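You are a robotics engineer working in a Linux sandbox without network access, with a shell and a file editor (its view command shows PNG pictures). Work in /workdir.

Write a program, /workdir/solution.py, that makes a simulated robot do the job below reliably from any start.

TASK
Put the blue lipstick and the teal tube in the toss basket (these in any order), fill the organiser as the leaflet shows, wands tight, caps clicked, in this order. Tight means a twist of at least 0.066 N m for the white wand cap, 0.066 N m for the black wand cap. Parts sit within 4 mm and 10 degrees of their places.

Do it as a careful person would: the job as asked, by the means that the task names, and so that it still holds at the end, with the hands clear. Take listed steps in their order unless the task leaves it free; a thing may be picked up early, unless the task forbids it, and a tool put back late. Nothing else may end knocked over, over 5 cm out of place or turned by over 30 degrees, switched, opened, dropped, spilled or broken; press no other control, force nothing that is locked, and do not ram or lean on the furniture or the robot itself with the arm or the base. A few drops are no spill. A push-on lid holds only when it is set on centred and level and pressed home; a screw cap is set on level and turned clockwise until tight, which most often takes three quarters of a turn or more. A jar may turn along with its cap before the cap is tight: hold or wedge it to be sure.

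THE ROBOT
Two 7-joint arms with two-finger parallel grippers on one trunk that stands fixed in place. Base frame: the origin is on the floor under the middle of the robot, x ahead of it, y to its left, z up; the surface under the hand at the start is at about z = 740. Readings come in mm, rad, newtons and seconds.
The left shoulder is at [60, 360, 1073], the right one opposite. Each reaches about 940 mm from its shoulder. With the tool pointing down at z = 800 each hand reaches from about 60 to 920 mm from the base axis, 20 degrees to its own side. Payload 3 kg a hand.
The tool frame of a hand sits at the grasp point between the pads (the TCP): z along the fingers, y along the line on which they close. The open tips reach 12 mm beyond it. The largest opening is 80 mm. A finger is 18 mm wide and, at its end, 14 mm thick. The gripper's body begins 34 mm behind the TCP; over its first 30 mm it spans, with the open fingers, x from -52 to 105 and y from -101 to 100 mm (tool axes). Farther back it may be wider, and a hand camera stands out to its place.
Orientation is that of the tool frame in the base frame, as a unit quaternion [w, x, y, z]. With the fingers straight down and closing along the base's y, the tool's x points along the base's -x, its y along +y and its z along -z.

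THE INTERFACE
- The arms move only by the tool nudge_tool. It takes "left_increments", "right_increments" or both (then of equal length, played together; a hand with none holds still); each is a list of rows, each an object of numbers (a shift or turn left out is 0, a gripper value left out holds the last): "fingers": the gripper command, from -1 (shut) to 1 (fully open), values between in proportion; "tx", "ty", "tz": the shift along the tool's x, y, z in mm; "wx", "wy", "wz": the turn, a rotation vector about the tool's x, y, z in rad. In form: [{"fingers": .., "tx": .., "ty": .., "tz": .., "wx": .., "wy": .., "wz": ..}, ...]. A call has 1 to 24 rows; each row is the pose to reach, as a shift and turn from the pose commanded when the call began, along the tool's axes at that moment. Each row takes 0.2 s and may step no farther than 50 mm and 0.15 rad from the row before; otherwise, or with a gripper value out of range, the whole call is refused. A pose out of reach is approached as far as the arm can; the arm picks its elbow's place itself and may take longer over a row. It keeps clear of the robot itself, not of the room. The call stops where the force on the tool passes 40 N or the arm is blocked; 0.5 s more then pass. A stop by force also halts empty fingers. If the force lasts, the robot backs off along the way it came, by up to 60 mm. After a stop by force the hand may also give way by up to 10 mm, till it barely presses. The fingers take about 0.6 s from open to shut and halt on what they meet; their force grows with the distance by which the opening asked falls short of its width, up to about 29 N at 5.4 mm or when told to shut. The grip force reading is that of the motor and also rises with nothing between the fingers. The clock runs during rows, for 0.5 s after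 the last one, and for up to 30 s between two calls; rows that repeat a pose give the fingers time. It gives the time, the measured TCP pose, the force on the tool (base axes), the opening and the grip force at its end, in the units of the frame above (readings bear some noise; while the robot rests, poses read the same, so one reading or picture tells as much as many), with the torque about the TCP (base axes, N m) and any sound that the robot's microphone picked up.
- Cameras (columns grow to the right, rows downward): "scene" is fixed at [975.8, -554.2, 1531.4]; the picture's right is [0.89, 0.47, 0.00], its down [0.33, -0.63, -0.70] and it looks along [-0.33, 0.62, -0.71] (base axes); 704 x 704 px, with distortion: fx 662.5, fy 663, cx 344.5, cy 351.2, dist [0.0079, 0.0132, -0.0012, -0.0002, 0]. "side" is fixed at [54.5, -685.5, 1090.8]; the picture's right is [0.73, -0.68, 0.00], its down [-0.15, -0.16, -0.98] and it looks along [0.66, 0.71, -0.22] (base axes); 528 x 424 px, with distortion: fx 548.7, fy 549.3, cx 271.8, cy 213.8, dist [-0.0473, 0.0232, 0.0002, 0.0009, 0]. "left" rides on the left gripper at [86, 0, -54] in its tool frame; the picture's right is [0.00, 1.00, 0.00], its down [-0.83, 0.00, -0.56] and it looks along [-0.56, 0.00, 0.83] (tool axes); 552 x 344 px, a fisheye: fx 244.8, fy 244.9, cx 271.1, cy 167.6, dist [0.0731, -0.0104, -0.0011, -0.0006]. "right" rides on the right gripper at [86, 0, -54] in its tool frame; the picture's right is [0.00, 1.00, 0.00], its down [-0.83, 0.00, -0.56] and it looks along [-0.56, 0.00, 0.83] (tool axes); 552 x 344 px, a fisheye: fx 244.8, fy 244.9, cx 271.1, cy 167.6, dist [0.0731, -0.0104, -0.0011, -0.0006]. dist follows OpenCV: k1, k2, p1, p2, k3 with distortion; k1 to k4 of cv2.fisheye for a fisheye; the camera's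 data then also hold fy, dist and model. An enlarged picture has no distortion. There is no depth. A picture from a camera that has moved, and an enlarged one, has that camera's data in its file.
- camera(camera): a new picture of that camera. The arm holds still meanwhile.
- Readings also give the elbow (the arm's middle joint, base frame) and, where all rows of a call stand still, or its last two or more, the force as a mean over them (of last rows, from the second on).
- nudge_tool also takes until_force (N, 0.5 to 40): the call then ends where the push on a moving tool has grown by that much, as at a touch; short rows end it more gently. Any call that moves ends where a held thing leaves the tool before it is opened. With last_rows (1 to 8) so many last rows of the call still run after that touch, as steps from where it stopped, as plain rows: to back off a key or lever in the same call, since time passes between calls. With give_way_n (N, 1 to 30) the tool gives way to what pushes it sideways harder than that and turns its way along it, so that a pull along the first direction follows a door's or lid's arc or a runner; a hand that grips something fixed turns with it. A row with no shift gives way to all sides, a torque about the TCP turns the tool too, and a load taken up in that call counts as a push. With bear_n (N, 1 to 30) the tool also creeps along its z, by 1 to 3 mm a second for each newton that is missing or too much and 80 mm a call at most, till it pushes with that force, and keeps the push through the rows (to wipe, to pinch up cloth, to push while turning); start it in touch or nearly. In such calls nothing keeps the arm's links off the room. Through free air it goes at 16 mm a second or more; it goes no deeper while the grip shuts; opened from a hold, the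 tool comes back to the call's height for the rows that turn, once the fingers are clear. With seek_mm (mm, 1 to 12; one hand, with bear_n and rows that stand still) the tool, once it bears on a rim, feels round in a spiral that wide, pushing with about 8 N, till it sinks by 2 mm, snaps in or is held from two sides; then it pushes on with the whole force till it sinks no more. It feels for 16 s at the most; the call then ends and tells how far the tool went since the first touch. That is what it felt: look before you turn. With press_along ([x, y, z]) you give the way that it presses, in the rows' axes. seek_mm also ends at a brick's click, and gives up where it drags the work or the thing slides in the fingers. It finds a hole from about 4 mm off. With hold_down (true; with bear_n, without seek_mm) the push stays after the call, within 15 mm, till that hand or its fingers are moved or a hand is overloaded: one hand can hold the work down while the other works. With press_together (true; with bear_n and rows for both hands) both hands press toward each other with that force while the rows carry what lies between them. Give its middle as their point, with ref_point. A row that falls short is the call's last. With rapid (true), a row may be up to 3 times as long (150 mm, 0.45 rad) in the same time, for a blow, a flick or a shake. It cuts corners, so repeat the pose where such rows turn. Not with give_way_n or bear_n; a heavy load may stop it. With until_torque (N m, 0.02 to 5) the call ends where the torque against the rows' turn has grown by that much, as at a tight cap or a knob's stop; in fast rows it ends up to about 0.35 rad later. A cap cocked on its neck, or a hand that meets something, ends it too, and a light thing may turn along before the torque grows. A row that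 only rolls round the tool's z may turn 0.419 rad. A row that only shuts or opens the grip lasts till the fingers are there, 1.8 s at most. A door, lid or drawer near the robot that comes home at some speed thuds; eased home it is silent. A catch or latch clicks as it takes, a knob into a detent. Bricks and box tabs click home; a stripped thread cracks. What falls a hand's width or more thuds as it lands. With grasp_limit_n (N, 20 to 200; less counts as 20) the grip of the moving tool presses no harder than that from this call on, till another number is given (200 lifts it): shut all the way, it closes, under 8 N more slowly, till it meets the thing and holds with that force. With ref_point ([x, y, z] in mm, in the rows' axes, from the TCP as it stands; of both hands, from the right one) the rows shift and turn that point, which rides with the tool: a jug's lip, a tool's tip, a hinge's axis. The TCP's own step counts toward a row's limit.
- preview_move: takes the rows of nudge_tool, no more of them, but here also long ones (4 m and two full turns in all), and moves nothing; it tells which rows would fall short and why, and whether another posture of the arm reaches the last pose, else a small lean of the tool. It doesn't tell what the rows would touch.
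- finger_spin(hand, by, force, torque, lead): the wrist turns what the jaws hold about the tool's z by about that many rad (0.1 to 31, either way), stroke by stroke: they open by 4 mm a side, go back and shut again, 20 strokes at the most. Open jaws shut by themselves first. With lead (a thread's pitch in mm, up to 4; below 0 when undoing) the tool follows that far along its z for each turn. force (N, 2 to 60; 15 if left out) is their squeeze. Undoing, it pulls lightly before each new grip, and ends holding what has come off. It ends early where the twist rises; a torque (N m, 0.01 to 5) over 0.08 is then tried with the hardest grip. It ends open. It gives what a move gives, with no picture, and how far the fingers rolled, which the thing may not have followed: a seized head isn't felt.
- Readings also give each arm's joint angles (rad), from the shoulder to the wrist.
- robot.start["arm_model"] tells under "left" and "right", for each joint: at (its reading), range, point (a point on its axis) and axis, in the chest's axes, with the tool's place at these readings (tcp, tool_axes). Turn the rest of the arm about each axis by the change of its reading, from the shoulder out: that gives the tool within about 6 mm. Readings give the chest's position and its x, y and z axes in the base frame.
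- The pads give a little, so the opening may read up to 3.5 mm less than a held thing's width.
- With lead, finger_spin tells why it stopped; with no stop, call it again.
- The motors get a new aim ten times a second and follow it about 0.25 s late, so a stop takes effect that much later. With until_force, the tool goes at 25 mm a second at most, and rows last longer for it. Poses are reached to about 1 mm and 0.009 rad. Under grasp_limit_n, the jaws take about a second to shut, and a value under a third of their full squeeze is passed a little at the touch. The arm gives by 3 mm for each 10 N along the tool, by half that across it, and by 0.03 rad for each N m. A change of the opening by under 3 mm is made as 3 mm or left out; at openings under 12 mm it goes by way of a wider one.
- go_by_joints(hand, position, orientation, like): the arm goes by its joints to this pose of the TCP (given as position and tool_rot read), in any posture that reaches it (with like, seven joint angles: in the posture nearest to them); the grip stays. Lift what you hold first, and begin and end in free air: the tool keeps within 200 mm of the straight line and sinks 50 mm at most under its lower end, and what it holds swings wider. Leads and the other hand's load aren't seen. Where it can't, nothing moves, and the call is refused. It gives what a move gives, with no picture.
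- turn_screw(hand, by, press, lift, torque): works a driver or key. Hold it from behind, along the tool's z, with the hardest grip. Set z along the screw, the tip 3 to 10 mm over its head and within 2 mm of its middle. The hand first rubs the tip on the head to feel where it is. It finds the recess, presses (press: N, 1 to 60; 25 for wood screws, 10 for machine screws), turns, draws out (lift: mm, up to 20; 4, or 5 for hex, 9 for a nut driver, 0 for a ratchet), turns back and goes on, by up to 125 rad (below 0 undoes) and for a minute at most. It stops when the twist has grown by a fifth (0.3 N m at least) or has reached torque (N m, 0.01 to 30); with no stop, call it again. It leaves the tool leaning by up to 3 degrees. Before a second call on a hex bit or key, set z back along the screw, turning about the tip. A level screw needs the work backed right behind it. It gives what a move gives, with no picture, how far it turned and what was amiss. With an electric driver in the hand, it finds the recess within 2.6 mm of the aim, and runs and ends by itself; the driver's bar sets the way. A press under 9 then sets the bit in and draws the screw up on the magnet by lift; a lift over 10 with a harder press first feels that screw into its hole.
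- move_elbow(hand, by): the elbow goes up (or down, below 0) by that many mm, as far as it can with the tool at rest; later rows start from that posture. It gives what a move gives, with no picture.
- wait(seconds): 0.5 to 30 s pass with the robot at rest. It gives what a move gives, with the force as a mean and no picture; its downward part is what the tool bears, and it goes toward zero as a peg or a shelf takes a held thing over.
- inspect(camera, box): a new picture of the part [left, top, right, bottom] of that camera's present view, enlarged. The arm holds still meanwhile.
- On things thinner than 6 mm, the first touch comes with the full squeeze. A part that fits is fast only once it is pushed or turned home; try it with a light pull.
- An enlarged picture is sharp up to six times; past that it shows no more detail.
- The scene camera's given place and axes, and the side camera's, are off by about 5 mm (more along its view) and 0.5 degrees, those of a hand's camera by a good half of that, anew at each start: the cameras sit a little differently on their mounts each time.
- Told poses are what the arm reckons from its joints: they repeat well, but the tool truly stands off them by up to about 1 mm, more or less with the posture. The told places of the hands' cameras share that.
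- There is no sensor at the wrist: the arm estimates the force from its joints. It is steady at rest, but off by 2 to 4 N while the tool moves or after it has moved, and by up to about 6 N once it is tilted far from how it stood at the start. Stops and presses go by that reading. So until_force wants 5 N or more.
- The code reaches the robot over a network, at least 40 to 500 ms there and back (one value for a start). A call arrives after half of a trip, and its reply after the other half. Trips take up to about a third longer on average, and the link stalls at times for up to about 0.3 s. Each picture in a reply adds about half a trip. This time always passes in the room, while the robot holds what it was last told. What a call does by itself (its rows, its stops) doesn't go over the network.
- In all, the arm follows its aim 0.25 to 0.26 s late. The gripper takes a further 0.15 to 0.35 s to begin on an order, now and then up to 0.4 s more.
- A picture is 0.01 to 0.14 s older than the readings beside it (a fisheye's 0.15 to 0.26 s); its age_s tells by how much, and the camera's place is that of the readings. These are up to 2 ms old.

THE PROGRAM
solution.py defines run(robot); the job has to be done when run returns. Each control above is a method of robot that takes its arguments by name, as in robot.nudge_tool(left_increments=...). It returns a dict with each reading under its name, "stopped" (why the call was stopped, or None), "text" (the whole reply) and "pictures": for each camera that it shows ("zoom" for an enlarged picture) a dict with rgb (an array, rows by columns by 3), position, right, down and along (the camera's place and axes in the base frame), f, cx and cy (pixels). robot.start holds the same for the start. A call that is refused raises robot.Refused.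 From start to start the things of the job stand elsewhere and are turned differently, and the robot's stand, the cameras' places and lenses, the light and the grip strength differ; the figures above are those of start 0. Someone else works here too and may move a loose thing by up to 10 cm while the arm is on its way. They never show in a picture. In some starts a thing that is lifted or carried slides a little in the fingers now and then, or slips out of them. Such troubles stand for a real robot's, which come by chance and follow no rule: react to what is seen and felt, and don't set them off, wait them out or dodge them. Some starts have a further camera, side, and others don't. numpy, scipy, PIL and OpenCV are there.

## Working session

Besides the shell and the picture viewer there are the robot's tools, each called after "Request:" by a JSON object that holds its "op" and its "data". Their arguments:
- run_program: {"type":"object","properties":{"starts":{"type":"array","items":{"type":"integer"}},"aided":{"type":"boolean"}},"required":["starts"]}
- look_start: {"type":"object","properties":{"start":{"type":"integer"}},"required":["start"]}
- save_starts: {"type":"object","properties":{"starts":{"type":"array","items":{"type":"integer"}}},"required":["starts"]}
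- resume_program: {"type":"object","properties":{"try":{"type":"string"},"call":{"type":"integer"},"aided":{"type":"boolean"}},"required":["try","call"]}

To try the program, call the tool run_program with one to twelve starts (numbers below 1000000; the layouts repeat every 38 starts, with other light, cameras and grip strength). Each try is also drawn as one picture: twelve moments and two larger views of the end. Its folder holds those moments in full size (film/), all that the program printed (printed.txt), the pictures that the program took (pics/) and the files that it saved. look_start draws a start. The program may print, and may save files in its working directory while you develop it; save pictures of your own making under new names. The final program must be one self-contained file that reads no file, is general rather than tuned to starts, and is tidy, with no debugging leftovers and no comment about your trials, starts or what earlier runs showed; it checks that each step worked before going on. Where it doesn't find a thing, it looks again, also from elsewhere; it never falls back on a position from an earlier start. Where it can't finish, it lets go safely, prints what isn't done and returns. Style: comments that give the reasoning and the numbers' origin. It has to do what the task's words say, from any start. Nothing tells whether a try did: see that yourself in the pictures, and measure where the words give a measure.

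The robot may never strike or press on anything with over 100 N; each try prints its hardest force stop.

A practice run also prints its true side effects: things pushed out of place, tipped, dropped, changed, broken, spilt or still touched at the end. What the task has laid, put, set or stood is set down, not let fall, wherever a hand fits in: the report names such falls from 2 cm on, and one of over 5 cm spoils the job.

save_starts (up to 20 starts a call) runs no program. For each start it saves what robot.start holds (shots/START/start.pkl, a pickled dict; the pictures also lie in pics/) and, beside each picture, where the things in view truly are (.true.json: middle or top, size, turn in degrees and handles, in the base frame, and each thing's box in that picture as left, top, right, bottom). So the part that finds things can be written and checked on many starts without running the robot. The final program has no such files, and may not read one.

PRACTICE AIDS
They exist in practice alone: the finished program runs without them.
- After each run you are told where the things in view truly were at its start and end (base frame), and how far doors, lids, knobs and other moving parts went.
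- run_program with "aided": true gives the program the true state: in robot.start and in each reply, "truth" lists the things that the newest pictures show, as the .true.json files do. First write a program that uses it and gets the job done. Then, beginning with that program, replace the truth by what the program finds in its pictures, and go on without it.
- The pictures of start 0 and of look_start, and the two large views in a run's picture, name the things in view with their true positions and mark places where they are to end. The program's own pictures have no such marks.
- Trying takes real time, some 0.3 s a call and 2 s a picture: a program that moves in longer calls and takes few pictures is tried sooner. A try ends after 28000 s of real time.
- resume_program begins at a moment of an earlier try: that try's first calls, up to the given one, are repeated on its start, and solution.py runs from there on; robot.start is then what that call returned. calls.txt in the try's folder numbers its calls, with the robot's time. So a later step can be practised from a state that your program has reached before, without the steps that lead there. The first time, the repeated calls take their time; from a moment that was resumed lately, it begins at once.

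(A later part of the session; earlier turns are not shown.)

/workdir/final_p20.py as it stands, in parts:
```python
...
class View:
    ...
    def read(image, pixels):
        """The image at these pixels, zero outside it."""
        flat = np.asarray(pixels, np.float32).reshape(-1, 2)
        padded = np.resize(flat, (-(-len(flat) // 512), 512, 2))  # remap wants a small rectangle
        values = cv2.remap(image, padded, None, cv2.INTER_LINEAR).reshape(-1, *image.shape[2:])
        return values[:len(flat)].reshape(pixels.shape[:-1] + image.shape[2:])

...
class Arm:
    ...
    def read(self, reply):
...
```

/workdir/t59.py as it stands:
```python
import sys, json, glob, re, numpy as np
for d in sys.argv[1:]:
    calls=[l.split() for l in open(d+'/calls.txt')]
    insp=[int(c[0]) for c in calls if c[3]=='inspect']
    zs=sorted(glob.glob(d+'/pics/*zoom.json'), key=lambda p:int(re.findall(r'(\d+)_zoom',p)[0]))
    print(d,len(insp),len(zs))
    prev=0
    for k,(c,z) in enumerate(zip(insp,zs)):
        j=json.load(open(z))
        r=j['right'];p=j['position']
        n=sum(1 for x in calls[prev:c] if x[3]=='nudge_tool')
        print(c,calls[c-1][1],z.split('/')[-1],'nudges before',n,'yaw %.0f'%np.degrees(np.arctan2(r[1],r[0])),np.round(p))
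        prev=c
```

```bash
cd /workdir && echo 237; python t59.py runs/047_start237 | awk '$1>=330 && $1<=720' ; echo; echo 233; python t59.py runs/046_start233 | awk '$1>=200 && $1<=620'; echo; echo 232; python t59.py runs/046_start232 | awk '$1>=200 && $1<=620'
```

```text
237
336 698.5 382_zoom.json nudges before 10 yaw 7 [698. 176. 920.]
342 718.6 388_zoom.json nudges before 3 yaw 150 [ 722. -185.  945.]
347 733.3 394_zoom.json nudges before 2 yaw 75 [692. -91. 900.]
360 757.9 407_zoom.json nudges before 9 yaw 167 [412. -24. 902.]
364 767.8 411_zoom.json nudges before 2 yaw 0 [429. 137. 944.]
369 779.1 417_zoom.json nudges before 3 yaw 70 [334.  86. 835.]
377 792.2 425_zoom.json nudges before 5 yaw -173 [ 731. -123.  922.]
380 802.6 428_zoom.json nudges before 1 yaw -173 [725. -57. 837.]
392 817.5 441_zoom.json nudges before 10 yaw -174 [723. -58. 849.]
396 827.9 445_zoom.json nudges before 2 yaw 180 [ 535. -133.  943.]
401 839.3 450_zoom.json nudges before 3 yaw -12 [554.  39. 916.]
409 849.9 458_zoom.json nudges before 5 yaw 6 [ 708.   91. 1008.]
412 856.2 462_zoom.json nudges before 1 yaw 6 [708.  91. 922.]
424 870.4 474_zoom.json nudges before 10 yaw 7 [708.  92. 928.]
428 881.1 478_zoom.json nudges before 2 yaw 150 [ 664. -196.  944.]
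433 894.0 483_zoom.json nudges before 3 yaw 1 [710. -29. 903.]
441 905.6 492_zoom.json nudges before 5 yaw 7 [693. 235. 982.]
444 912.4 495_zoom.json nudges before 1 yaw 7 [693. 217. 943.]
456 929.0 507_zoom.json nudges before 10 yaw 7 [692. 217. 918.]
460 933.8 511_zoom.json nudges before 2 yaw 6 [694. 211. 931.]
474 954.4 526_zoom.json nudges before 11 yaw -83 [789. 135. 933.]
478 961.3 530_zoom.json nudges before 2 yaw 6 [694. 210. 930.]
493 983.0 545_zoom.json nudges before 11 yaw -83 [788. 135. 932.]
498 990.9 550_zoom.json nudges before 2 yaw 7 [694. 211. 928.]
513 1012.2 566_zoom.json nudges before 11 yaw -83 [790. 136. 932.]
517 1019.1 570_zoom.json nudges before 2 yaw 11 [688. 210. 929.]
532 1040.7 585_zoom.json nudges before 11 yaw -85 [790. 132. 931.]
536 1047.7 589_zoom.json nudges before 2 yaw 6 [695. 211. 928.]
550 1068.1 604_zoom.json nudges before 11 yaw -83 [790. 134. 929.]
554 1075.1 608_zoom.json nudges before 2 yaw 7 [694. 210. 927.]
569 1096.7 623_zoom.json nudges before 11 yaw -83 [789. 135. 930.]
574 1106.5 628_zoom.json nudges before 3 yaw 96 [618. 115. 927.]
587 1125.1 642_zoom.json nudges before 10 yaw 69 [623. 156. 929.]
591 1135.0 646_zoom.json nudges before 2 yaw 150 [ 668. -241.  946.]
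595 1140.8 650_zoom.json nudges before 2 yaw -178 [ 714. -253.  918.]
603 1151.9 658_zoom.json nudges before 5 yaw -173 [ 721.  -41. 1000.]
606 1157.4 661_zoom.json nudges before 1 yaw -173 [721. -40. 962.]
618 1174.8 674_zoom.json nudges before 10 yaw -173 [720. -40. 936.]
623 1180.8 679_zoom.json nudges before 2 yaw -172 [724. -52. 916.]
637 1202.3 693_zoom.json nudges before 11 yaw 99 [617.  27. 919.]
641 1209.4 697_zoom.json nudges before 2 yaw -170 [724. -42. 931.]
660 1240.3 717_zoom.json nudges before 15 yaw 9 [697. 128. 933.]
666 1253.9 723_zoom.json nudges before 3 yaw -170 [726. -40. 931.]
684 1285.1 741_zoom.json nudges before 15 yaw 11 [695. 128. 931.]
689 1294.8 746_zoom.json nudges before 3 yaw -171 [725. -40. 929.]
707 1322.8 765_zoom.json nudges before 15 yaw 97 [625.  34. 931.]
711 1334.0 769_zoom.json nudges before 2 yaw 60 [677. 467. 943.]
715 1340.8 773_zoom.json nudges before 2 yaw 0 [753. 487. 913.]

233
211 388.6 247_zoom.json nudges before 10 yaw 94 [649.  20. 915.]
215 394.4 251_zoom.json nudges before 1 yaw 120 [ 700. -146.  912.]
220 402.1 256_zoom.json nudges before 2 yaw 87 [724. -68. 852.]
228 413.7 265_zoom.json nudges before 5 yaw 94 [562.  12. 943.]
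232 424.3 269_zoom.json nudges before 1 yaw 94 [605.  16. 859.]
244 439.7 282_zoom.json nudges before 10 yaw 94 [603.  16. 866.]
247 444.6 285_zoom.json nudges before 1 yaw 150 [ 624. -281.  946.]
251 450.4 289_zoom.json nudges before 2 yaw 121 [ 593. -251.  918.]
259 461.7 298_zoom.json nudges before 5 yaw 94 [ 578.   13. 1008.]
263 469.6 302_zoom.json nudges before 1 yaw 94 [578.  13. 922.]
275 484.5 315_zoom.json nudges before 10 yaw 94 [578.  13. 931.]
278 489.3 318_zoom.json nudges before 1 yaw 150 [ 711. -236.  944.]
282 495.0 322_zoom.json nudges before 2 yaw 170 [ 745. -223.  943.]
290 508.3 331_zoom.json nudges before 5 yaw -86 [ 845.   34. 1026.]
294 514.9 335_zoom.json nudges before 1 yaw -86 [847.  34. 985.]
307 533.5 348_zoom.json nudges before 10 yaw -86 [848.  34. 961.]
314 549.7 356_zoom.json nudges before 4 yaw 95 [692.  21. 916.]
328 571.9 371_zoom.json nudges before 11 yaw 1 [785. 125. 916.]
333 580.2 376_zoom.json nudges before 2 yaw 91 [697.  29. 930.]
351 611.5 395_zoom.json nudges before 15 yaw -88 [868.  33. 931.]
356 621.7 400_zoom.json nudges before 3 yaw 92 [695.  27. 928.]
375 654.8 420_zoom.json nudges before 15 yaw -88 [866.  34. 931.]
380 665.0 426_zoom.json nudges before 3 yaw 92 [695.  25. 927.]
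398 695.9 444_zoom.json nudges before 15 yaw 2 [778. 117. 929.]
402 706.4 449_zoom.json nudges before 2 yaw 150 [ 703. -278.  944.]
407 713.1 454_zoom.json nudges before 2 yaw 169 [ 733. -289.  917.]
415 725.8 462_zoom.json nudges before 5 yaw 94 [ 615.   16. 1000.]
418 731.1 465_zoom.json nudges before 1 yaw 94 [617.  17. 960.]
430 748.6 478_zoom.json nudges before 10 yaw 94 [616.  17. 936.]
435 759.0 483_zoom.json nudges before 3 yaw -86 [785.  30. 931.]
453 790.6 502_zoom.json nudges before 15 yaw 95 [617.  16. 933.]
459 802.0 508_zoom.json nudges before 3 yaw -85 [788.  30. 931.]
477 833.6 527_zoom.json nudges before 15 yaw 96 [618.  14. 932.]
482 843.9 532_zoom.json nudges before 3 yaw -84 [788.  32. 928.]
501 876.3 552_zoom.json nudges before 15 yaw 97 [619.  12. 931.]
506 886.6 557_zoom.json nudges before 3 yaw -82 [788.  35. 928.]
521 908.1 572_zoom.json nudges before 11 yaw -88 [790.  26. 930.]
526 922.2 578_zoom.json nudges before 3 yaw 30 [556. 135. 944.]
530 929.1 582_zoom.json nudges before 2 yaw -0 [601. 163. 845.]
538 940.4 590_zoom.json nudges before 5 yaw 14 [741. 225. 930.]
541 950.6 593_zoom.json nudges before 1 yaw 14 [754. 174. 843.]
563 976.6 616_zoom.json nudges before 19 yaw 14 [754. 174. 855.]
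566 982.1 619_zoom.json nudges before 1 yaw 30 [662. 245. 943.]
570 988.9 623_zoom.json nudges before 2 yaw 18 [673. 265. 854.]
578 999.6 631_zoom.json nudges before 5 yaw 5 [727. 213. 944.]
581 1009.4 634_zoom.json nudges before 1 yaw 4 [731. 172. 859.]
593 1024.7 647_zoom.json nudges before 10 yaw 4 [731. 171. 866.]
597 1036.5 651_zoom.json nudges before 2 yaw 150 [ 581. -134.  943.]
602 1049.8 656_zoom.json nudges before 3 yaw 99 [526. -74. 836.]
610 1062.3 664_zoom.json nudges before 5 yaw 24 [630. 222. 920.]
613 1073.3 668_zoom.json nudges before 1 yaw 24 [657. 162. 834.]

232
202 379.8 237_zoom.json nudges before 9 yaw -134 [ 522. -111.  838.]
205 384.6 240_zoom.json nudges before 1 yaw -180 [ 449. -127.  945.]
209 391.2 245_zoom.json nudges before 2 yaw -133 [ 522. -110.  843.]
217 402.5 253_zoom.json nudges before 5 yaw 176 [ 680. -157.  931.]
220 412.4 257_zoom.json nudges before 1 yaw 176 [ 685. -103.  846.]
232 427.4 269_zoom.json nudges before 10 yaw 176 [ 684. -104.  856.]
235 431.5 272_zoom.json nudges before 1 yaw 150 [ 672. -273.  945.]
239 436.8 277_zoom.json nudges before 2 yaw 175 [ 706. -284.  918.]
247 447.1 285_zoom.json nudges before 5 yaw 176 [ 682. -128. 1010.]
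250 453.7 288_zoom.json nudges before 1 yaw 176 [ 684. -130.  925.]
262 467.9 301_zoom.json nudges before 10 yaw 176 [ 683. -130.  930.]
265 472.1 304_zoom.json nudges before 1 yaw 150 [ 722. -204.  912.]
269 478.1 308_zoom.json nudges before 2 yaw -171 [ 803. -176.  910.]
277 489.4 317_zoom.json nudges before 5 yaw 176 [690. -24. 993.]
280 494.8 320_zoom.json nudges before 1 yaw 176 [688. -14. 952.]
342 561.0 384_zoom.json nudges before 59 yaw 176 [689. -17. 926.]
346 564.9 388_zoom.json nudges before 2 yaw 176 [688. -20. 916.]
360 586.2 403_zoom.json nudges before 11 yaw 85 [601.  83. 917.]
364 593.0 407_zoom.json nudges before 2 yaw 175 [685. -18. 915.]
379 615.4 423_zoom.json nudges before 11 yaw 84 [601.  84. 917.]
384 623.5 428_zoom.json nudges before 2 yaw 174 [688.  -9. 930.]
398 644.1 443_zoom.json nudges before 11 yaw 85 [611.  84. 932.]
402 651.1 447_zoom.json nudges before 2 yaw 175 [689.  -9. 930.]
416 672.6 462_zoom.json nudges before 11 yaw 85 [612.  84. 932.]
420 679.5 466_zoom.json nudges before 2 yaw 175 [689.  -9. 930.]
435 702.6 482_zoom.json nudges before 11 yaw 85 [611.  83. 930.]
439 709.8 486_zoom.json nudges before 2 yaw 175 [689.  -8. 929.]
453 730.8 500_zoom.json nudges before 11 yaw 86 [611.  82. 932.]
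457 738.0 505_zoom.json nudges before 2 yaw 176 [690.  -9. 928.]
470 757.0 518_zoom.json nudges before 10 yaw 162 [670.  -7. 930.]
473 761.4 521_zoom.json nudges before 1 yaw 150 [ 727. -249.  912.]
478 768.3 526_zoom.json nudges before 2 yaw 102 [ 707. -149.  909.]
486 780.6 535_zoom.json nudges before 5 yaw 176 [ 683. -102.  991.]
490 786.9 539_zoom.json nudges before 1 yaw 176 [685. -93. 953.]
502 804.1 551_zoom.json nudges before 10 yaw 176 [685. -93. 928.]
506 808.0 555_zoom.json nudges before 2 yaw 176 [683. -92. 931.]
520 828.8 570_zoom.json nudges before 11 yaw 86 [604.   1. 934.]
524 835.6 574_zoom.json nudges before 2 yaw 176 [684. -88. 931.]
538 857.6 588_zoom.json nudges before 11 yaw 87 [605.  -0. 932.]
542 864.7 593_zoom.json nudges before 2 yaw 177 [686. -88. 931.]
557 886.9 608_zoom.json nudges before 11 yaw 89 [604.  -1. 932.]
561 894.0 612_zoom.json nudges before 2 yaw 179 [689. -89. 930.]
575 915.0 627_zoom.json nudges before 11 yaw 89 [604.  -2. 932.]
579 922.1 631_zoom.json nudges before 2 yaw -180 [690. -88. 929.]
594 945.2 646_zoom.json nudges before 11 yaw 89 [605.  -3. 931.]
598 952.3 650_zoom.json nudges before 2 yaw 180 [691. -89. 928.]
612 972.9 665_zoom.json nudges before 11 yaw 90 [603.  -3. 930.]
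616 979.9 669_zoom.json nudges before 2 yaw -179 [692. -89. 928.]
```

```bash
cd /workdir && sed -n 1985,2024p solution.py; grep -n "def best_stroke" -A32 solution.py; sed -n 1,5p runs/047_start237/calls.txt
```

```text
            goal = self.room.goal(name, goal.base, goal.lean)
        self.over(arm, goal, pose.yaw, hover)
        if goal.base == 'stand':  # its holes are known from the wands that stood in them
            self.examine_load(arm, arm.zoom(arm.load().skin))
        arm.clicked = False
        for offset in PROBES:
            above = self.lower(arm, goal, offset)
            if goal.base in (None, 'basket') and above < 28:  # it may have slid, or stand on the other
                break
            if above < -6 - arm.slid:
                raise Trouble(f'the {name} meets nothing at its place')
            if above < 0.4 * (goal.entry - goal.foot[2]):  # well past the rim
                break
            arm.rise_to(arm.pose.position[2] + max(3, goal.entry + 6 - arm.load().foot[2]))
        else:
            raise Trouble(f'the {name} stays {above:.0f} mm above its place')
        self.seat = goal
        if name in CAPS and base:
            self.click(arm)
        self.release(arm, goal)

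    def release(self, arm, goal):
        """Lets go, draws the fingers straight up, and checks in a picture that the thing stays."""
        gap = arm.gap
        arm.set_gap(gap + 1 + RELEASE)
        if arm.gap < gap + 2:  # wedged between walls, the fingers would lift those along
            arm.set_gap(0)
            arm.rise_to(arm.pose.position[2] + 8)
            arm.set_gap(gap + 1 + RELEASE)
        load, arm.held = arm.load(), None
        body = self.things[load.name] = goal._replace(foot=(*load.foot[:2], goal.foot[2]), yaw=load.yaw).body(load.name)
        if goal.base:
            self.room.bases[load.name] = goal.base
        arm.rise_to(max(body.skin[:, 2].max(), goal.entry) + 28)
        if goal.base != 'basket':
            with contextlib.suppress(Trouble):
                return self.examine(arm.zoom(body.skin, 15), load.name, 3)
        self.check(load.name)

    def check(self, name):
1437:    def best_stroke(self, cap, last):
1438-        """Where to begin a clockwise sweep about a wand's axis, and its angle: half a turn if the
1439-        hand is clear and in reach all the way, else a quarter. 10 degrees are kept to turn back.
1440-        The jaws are open only at its ends, where they should not face a neighbour, since those
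1441-        stand a mm off. The arm that came `last` is preferred."""
1442-        points, best = self.nearby(cap.foot, cap.name, WANDS[cap.name]), (NO_PLAN, 0)
1443-        for sweep, tilt, arm, yaw in itertools.product((180, 90), (0, 10, 20, 30, 40), self.arms,
1444-                                                       cap.yaw + np.arange(-360, 361, 90)):
1445-            held, cost = in_hand(cap.name, SCREW_GRIP, tilt), 0
1446-            extra = 180 / sweep + (arm is not last) / 2 + abs(wrap(yaw - self.things['organiser'].yaw, 180)) / 90
1447-            for t in range(-10, sweep + 1, 10):
1448-                if cost < best[0].cost:
1449-                    pose = holding(held, cap.foot, yaw - t)
1450-                    gap = cap.kind.width + {0: REGRIP, sweep: RELEASE}.get(t, 0)
1451-                    cost = max(cost, self.cost(arm, pose, gap, points, pose.position + 50 * Z) + extra)
1452-            if cost < best[0].cost:
1453-                best = Plan(cost, arm, holding(held, cap.foot, yaw)), sweep
1454-        return best
1455-
1456-    def best_hook(self):
1457-        """How to drag the empty organiser towards the robot, as (plan, gap, shift). A finger dips
1458-        8 mm into each of two cells, near the line of the pull so that it doesn't turn. A finger of
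1459-        18 mm fits a cell of 21 at up to 10 degrees of tilt."""
1460-        organiser, best = self.things['organiser'], (NO_PLAN, 0, None)
1461-        points = self.nearby(organiser.foot, 'organiser')
1462-        cells = [organiser.point((*cell, organiser.height - 4)) for cell in CELLS.values()]
1463-        pairs = [(a, b) for a, b in itertools.combinations(cells, 2) if np.linalg.norm(b - a) < 50]
1464-        for aside in (0, -30, 30):
1465-            way = turn(Z, aside) @ -X
1466-            if (organiser.moved(PULL * way).distance(points) < np.minimum(organiser.distance(points), 8)).any():
1467-                continue
1468-            for (a, b), arm, tilt, t in itertools.product(pairs, self.arms, (0, 5, 10), range(-270, 271, 180)):
1469-                pose = Pose((a + b) / 2, bearing(b - a) + t, tilt)
1 1.1 s wait
2 2.3 s nudge_tool
3 3.0 s nudge_tool
4 4.2 s nudge_tool
5 8.0 s nudge_tool
```

```bash
cd /workdir && python t59.py runs/047_start236 | awk '$1>=170 && $1<=400'; ls runs/047_start236/pics | grep png | sort -n | awk -F_ '$1>=225 && $1<=420' | tr '\n' ' '; cat tile.py
```

```text
170 408.3 206_zoom.json nudges before 10 yaw 36 [716. 313. 897.]
174 420.0 210_zoom.json nudges before 2 yaw 150 [ 684. -129.  912.]
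179 434.4 216_zoom.json nudges before 3 yaw -9 [768.  80. 910.]
187 448.8 224_zoom.json nudges before 5 yaw 35 [ 676.  302. 1001.]
190 455.6 227_zoom.json nudges before 1 yaw 36 [679. 294. 935.]
254 554.0 295_zoom.json nudges before 60 yaw -35 [521.  76. 912.]
257 559.2 298_zoom.json nudges before 1 yaw 0 [470.  87. 944.]
260 565.0 302_zoom.json nudges before 1 yaw 60 [395.  45. 943.]
263 572.4 305_zoom.json nudges before 1 yaw -60 [545.  45. 943.]
313 695.8 358_zoom.json nudges before 22 yaw 0 [474.  94. 945.]
316 701.4 362_zoom.json nudges before 1 yaw 60 [399.  50. 942.]
319 708.6 365_zoom.json nudges before 1 yaw -60 [548.  51. 943.]
323 718.4 369_zoom.json nudges before 2 yaw 120 [399. -35. 943.]
326 731.8 372_zoom.json nudges before 1 yaw 0 [472.  94. 944.]
330 739.3 377_zoom.json nudges before 2 yaw -34 [521.  80. 918.]
338 754.0 385_zoom.json nudges before 5 yaw 35 [ 685.  289. 1007.]
342 763.0 389_zoom.json nudges before 1 yaw 35 [683. 290. 922.]
355 783.0 403_zoom.json nudges before 10 yaw 35 [682. 290. 928.]
358 788.8 406_zoom.json nudges before 1 yaw 60 [713. 288. 911.]
363 797.5 411_zoom.json nudges before 2 yaw 45 [768. 286. 860.]
371 813.5 419_zoom.json nudges before 5 yaw 125 [595. 121. 951.]
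374 823.5 423_zoom.json nudges before 1 yaw 125 [620. 140. 865.]
386 843.2 435_zoom.json nudges before 10 yaw 125 [619. 142. 872.]
389 850.2 438_zoom.json nudges before 1 yaw 30 [692. 101. 944.]
393 857.4 442_zoom.json nudges before 2 yaw 1 [732. 113. 916.]
227_zoom.png 295_zoom.png 298_zoom.png 302_zoom.png 305_zoom.png 313_left.png 317_left.png 320_left.png 324_left.png 327_left.png 330_left.png 336_right.png 339_right.png 342_right.png 347_right.png 351_right.png 354_right.png 358_zoom.png 362_zoom.png 365_zoom.png 369_zoom.png 372_zoom.png 377_zoom.png 385_zoom.png 389_zoom.png 403_zoom.png 406_zoom.png 411_zoom.png 419_zoom.png import sys,glob
from PIL import Image, ImageDraw
out=sys.argv[1]; d=sys.argv[2]; fs=sys.argv[3:]
ims=[]
for f in fs:
    p=glob.glob(f'{d}/pics/{f}_*.png')[0]
    i=Image.open(p).convert('RGB'); H=500
    i=i.resize((int(i.width*H/i.height),H)); ImageDraw.Draw(i).text((5,5),f,fill=(255,255,0)); ims.append(i)
rows=[ims[k:k+3] for k in range(0,len(ims),3)]
o=Image.new('RGB',(max(sum(i.width for i in r) for r in rows),500*len(rows)))
for k,r in enumerate(rows):
    x=0
    for i in r: o.paste(i,(x,k*500)); x+=i.width
o.save(out)
```

```bash
cd /workdir && python tile.py t236.png runs/047_start236 216 227 295 298 358 372 377 385 403
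```

```text
(no output)
```

View /workdir/t236.png

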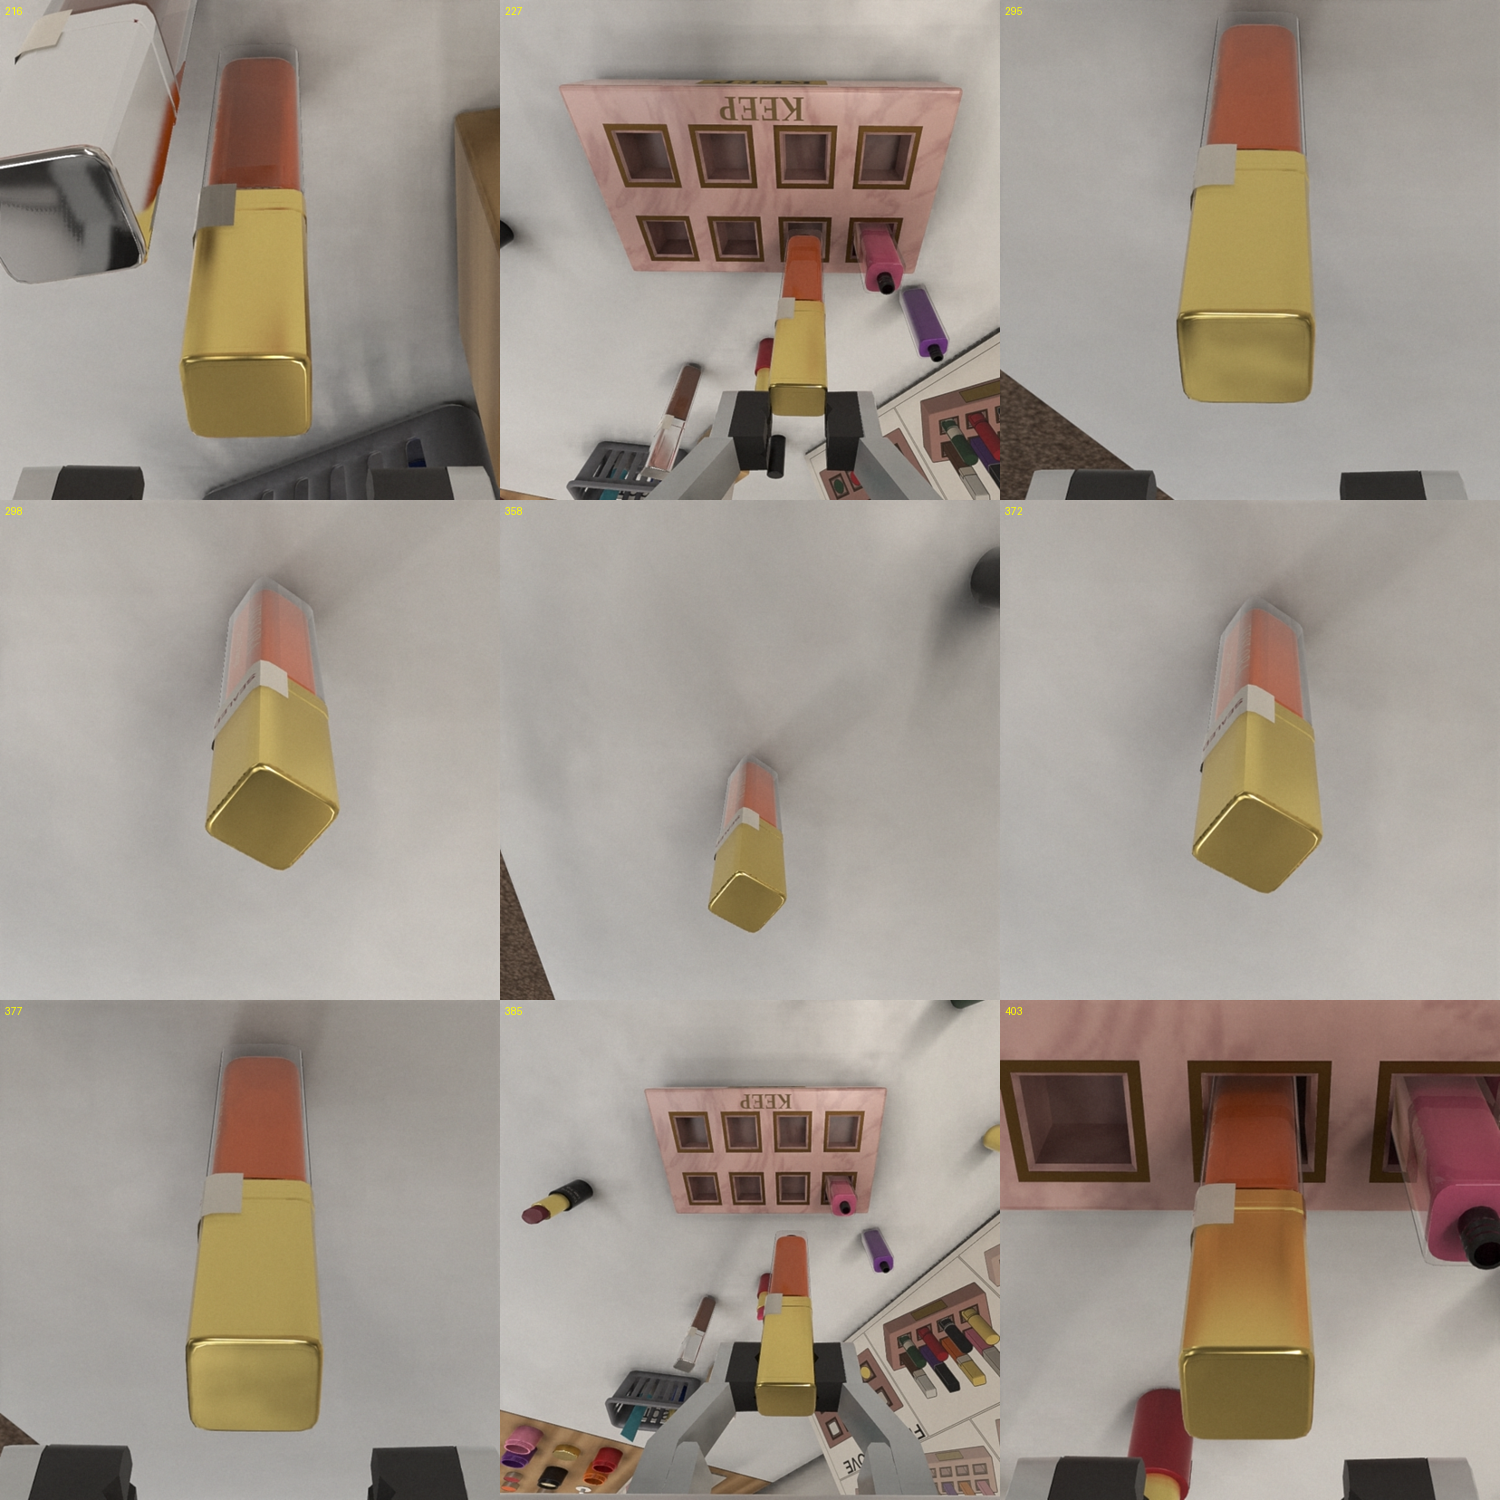

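```bash
cd /workdir && pkill -f '[m]on\.sh$'; cmp solution.py final_p20.py && cmp solution.py runs/047_start240/solution.py && echo "solution.py is the version that was tried"; python -c "import ast;ast.parse(open('solution.py').read());print('parses')"; grep -nE "open\(|pickle|truth|\.save\(|imwrite" solution.py
```

```text
solution.py is the version that was tried
parses
```

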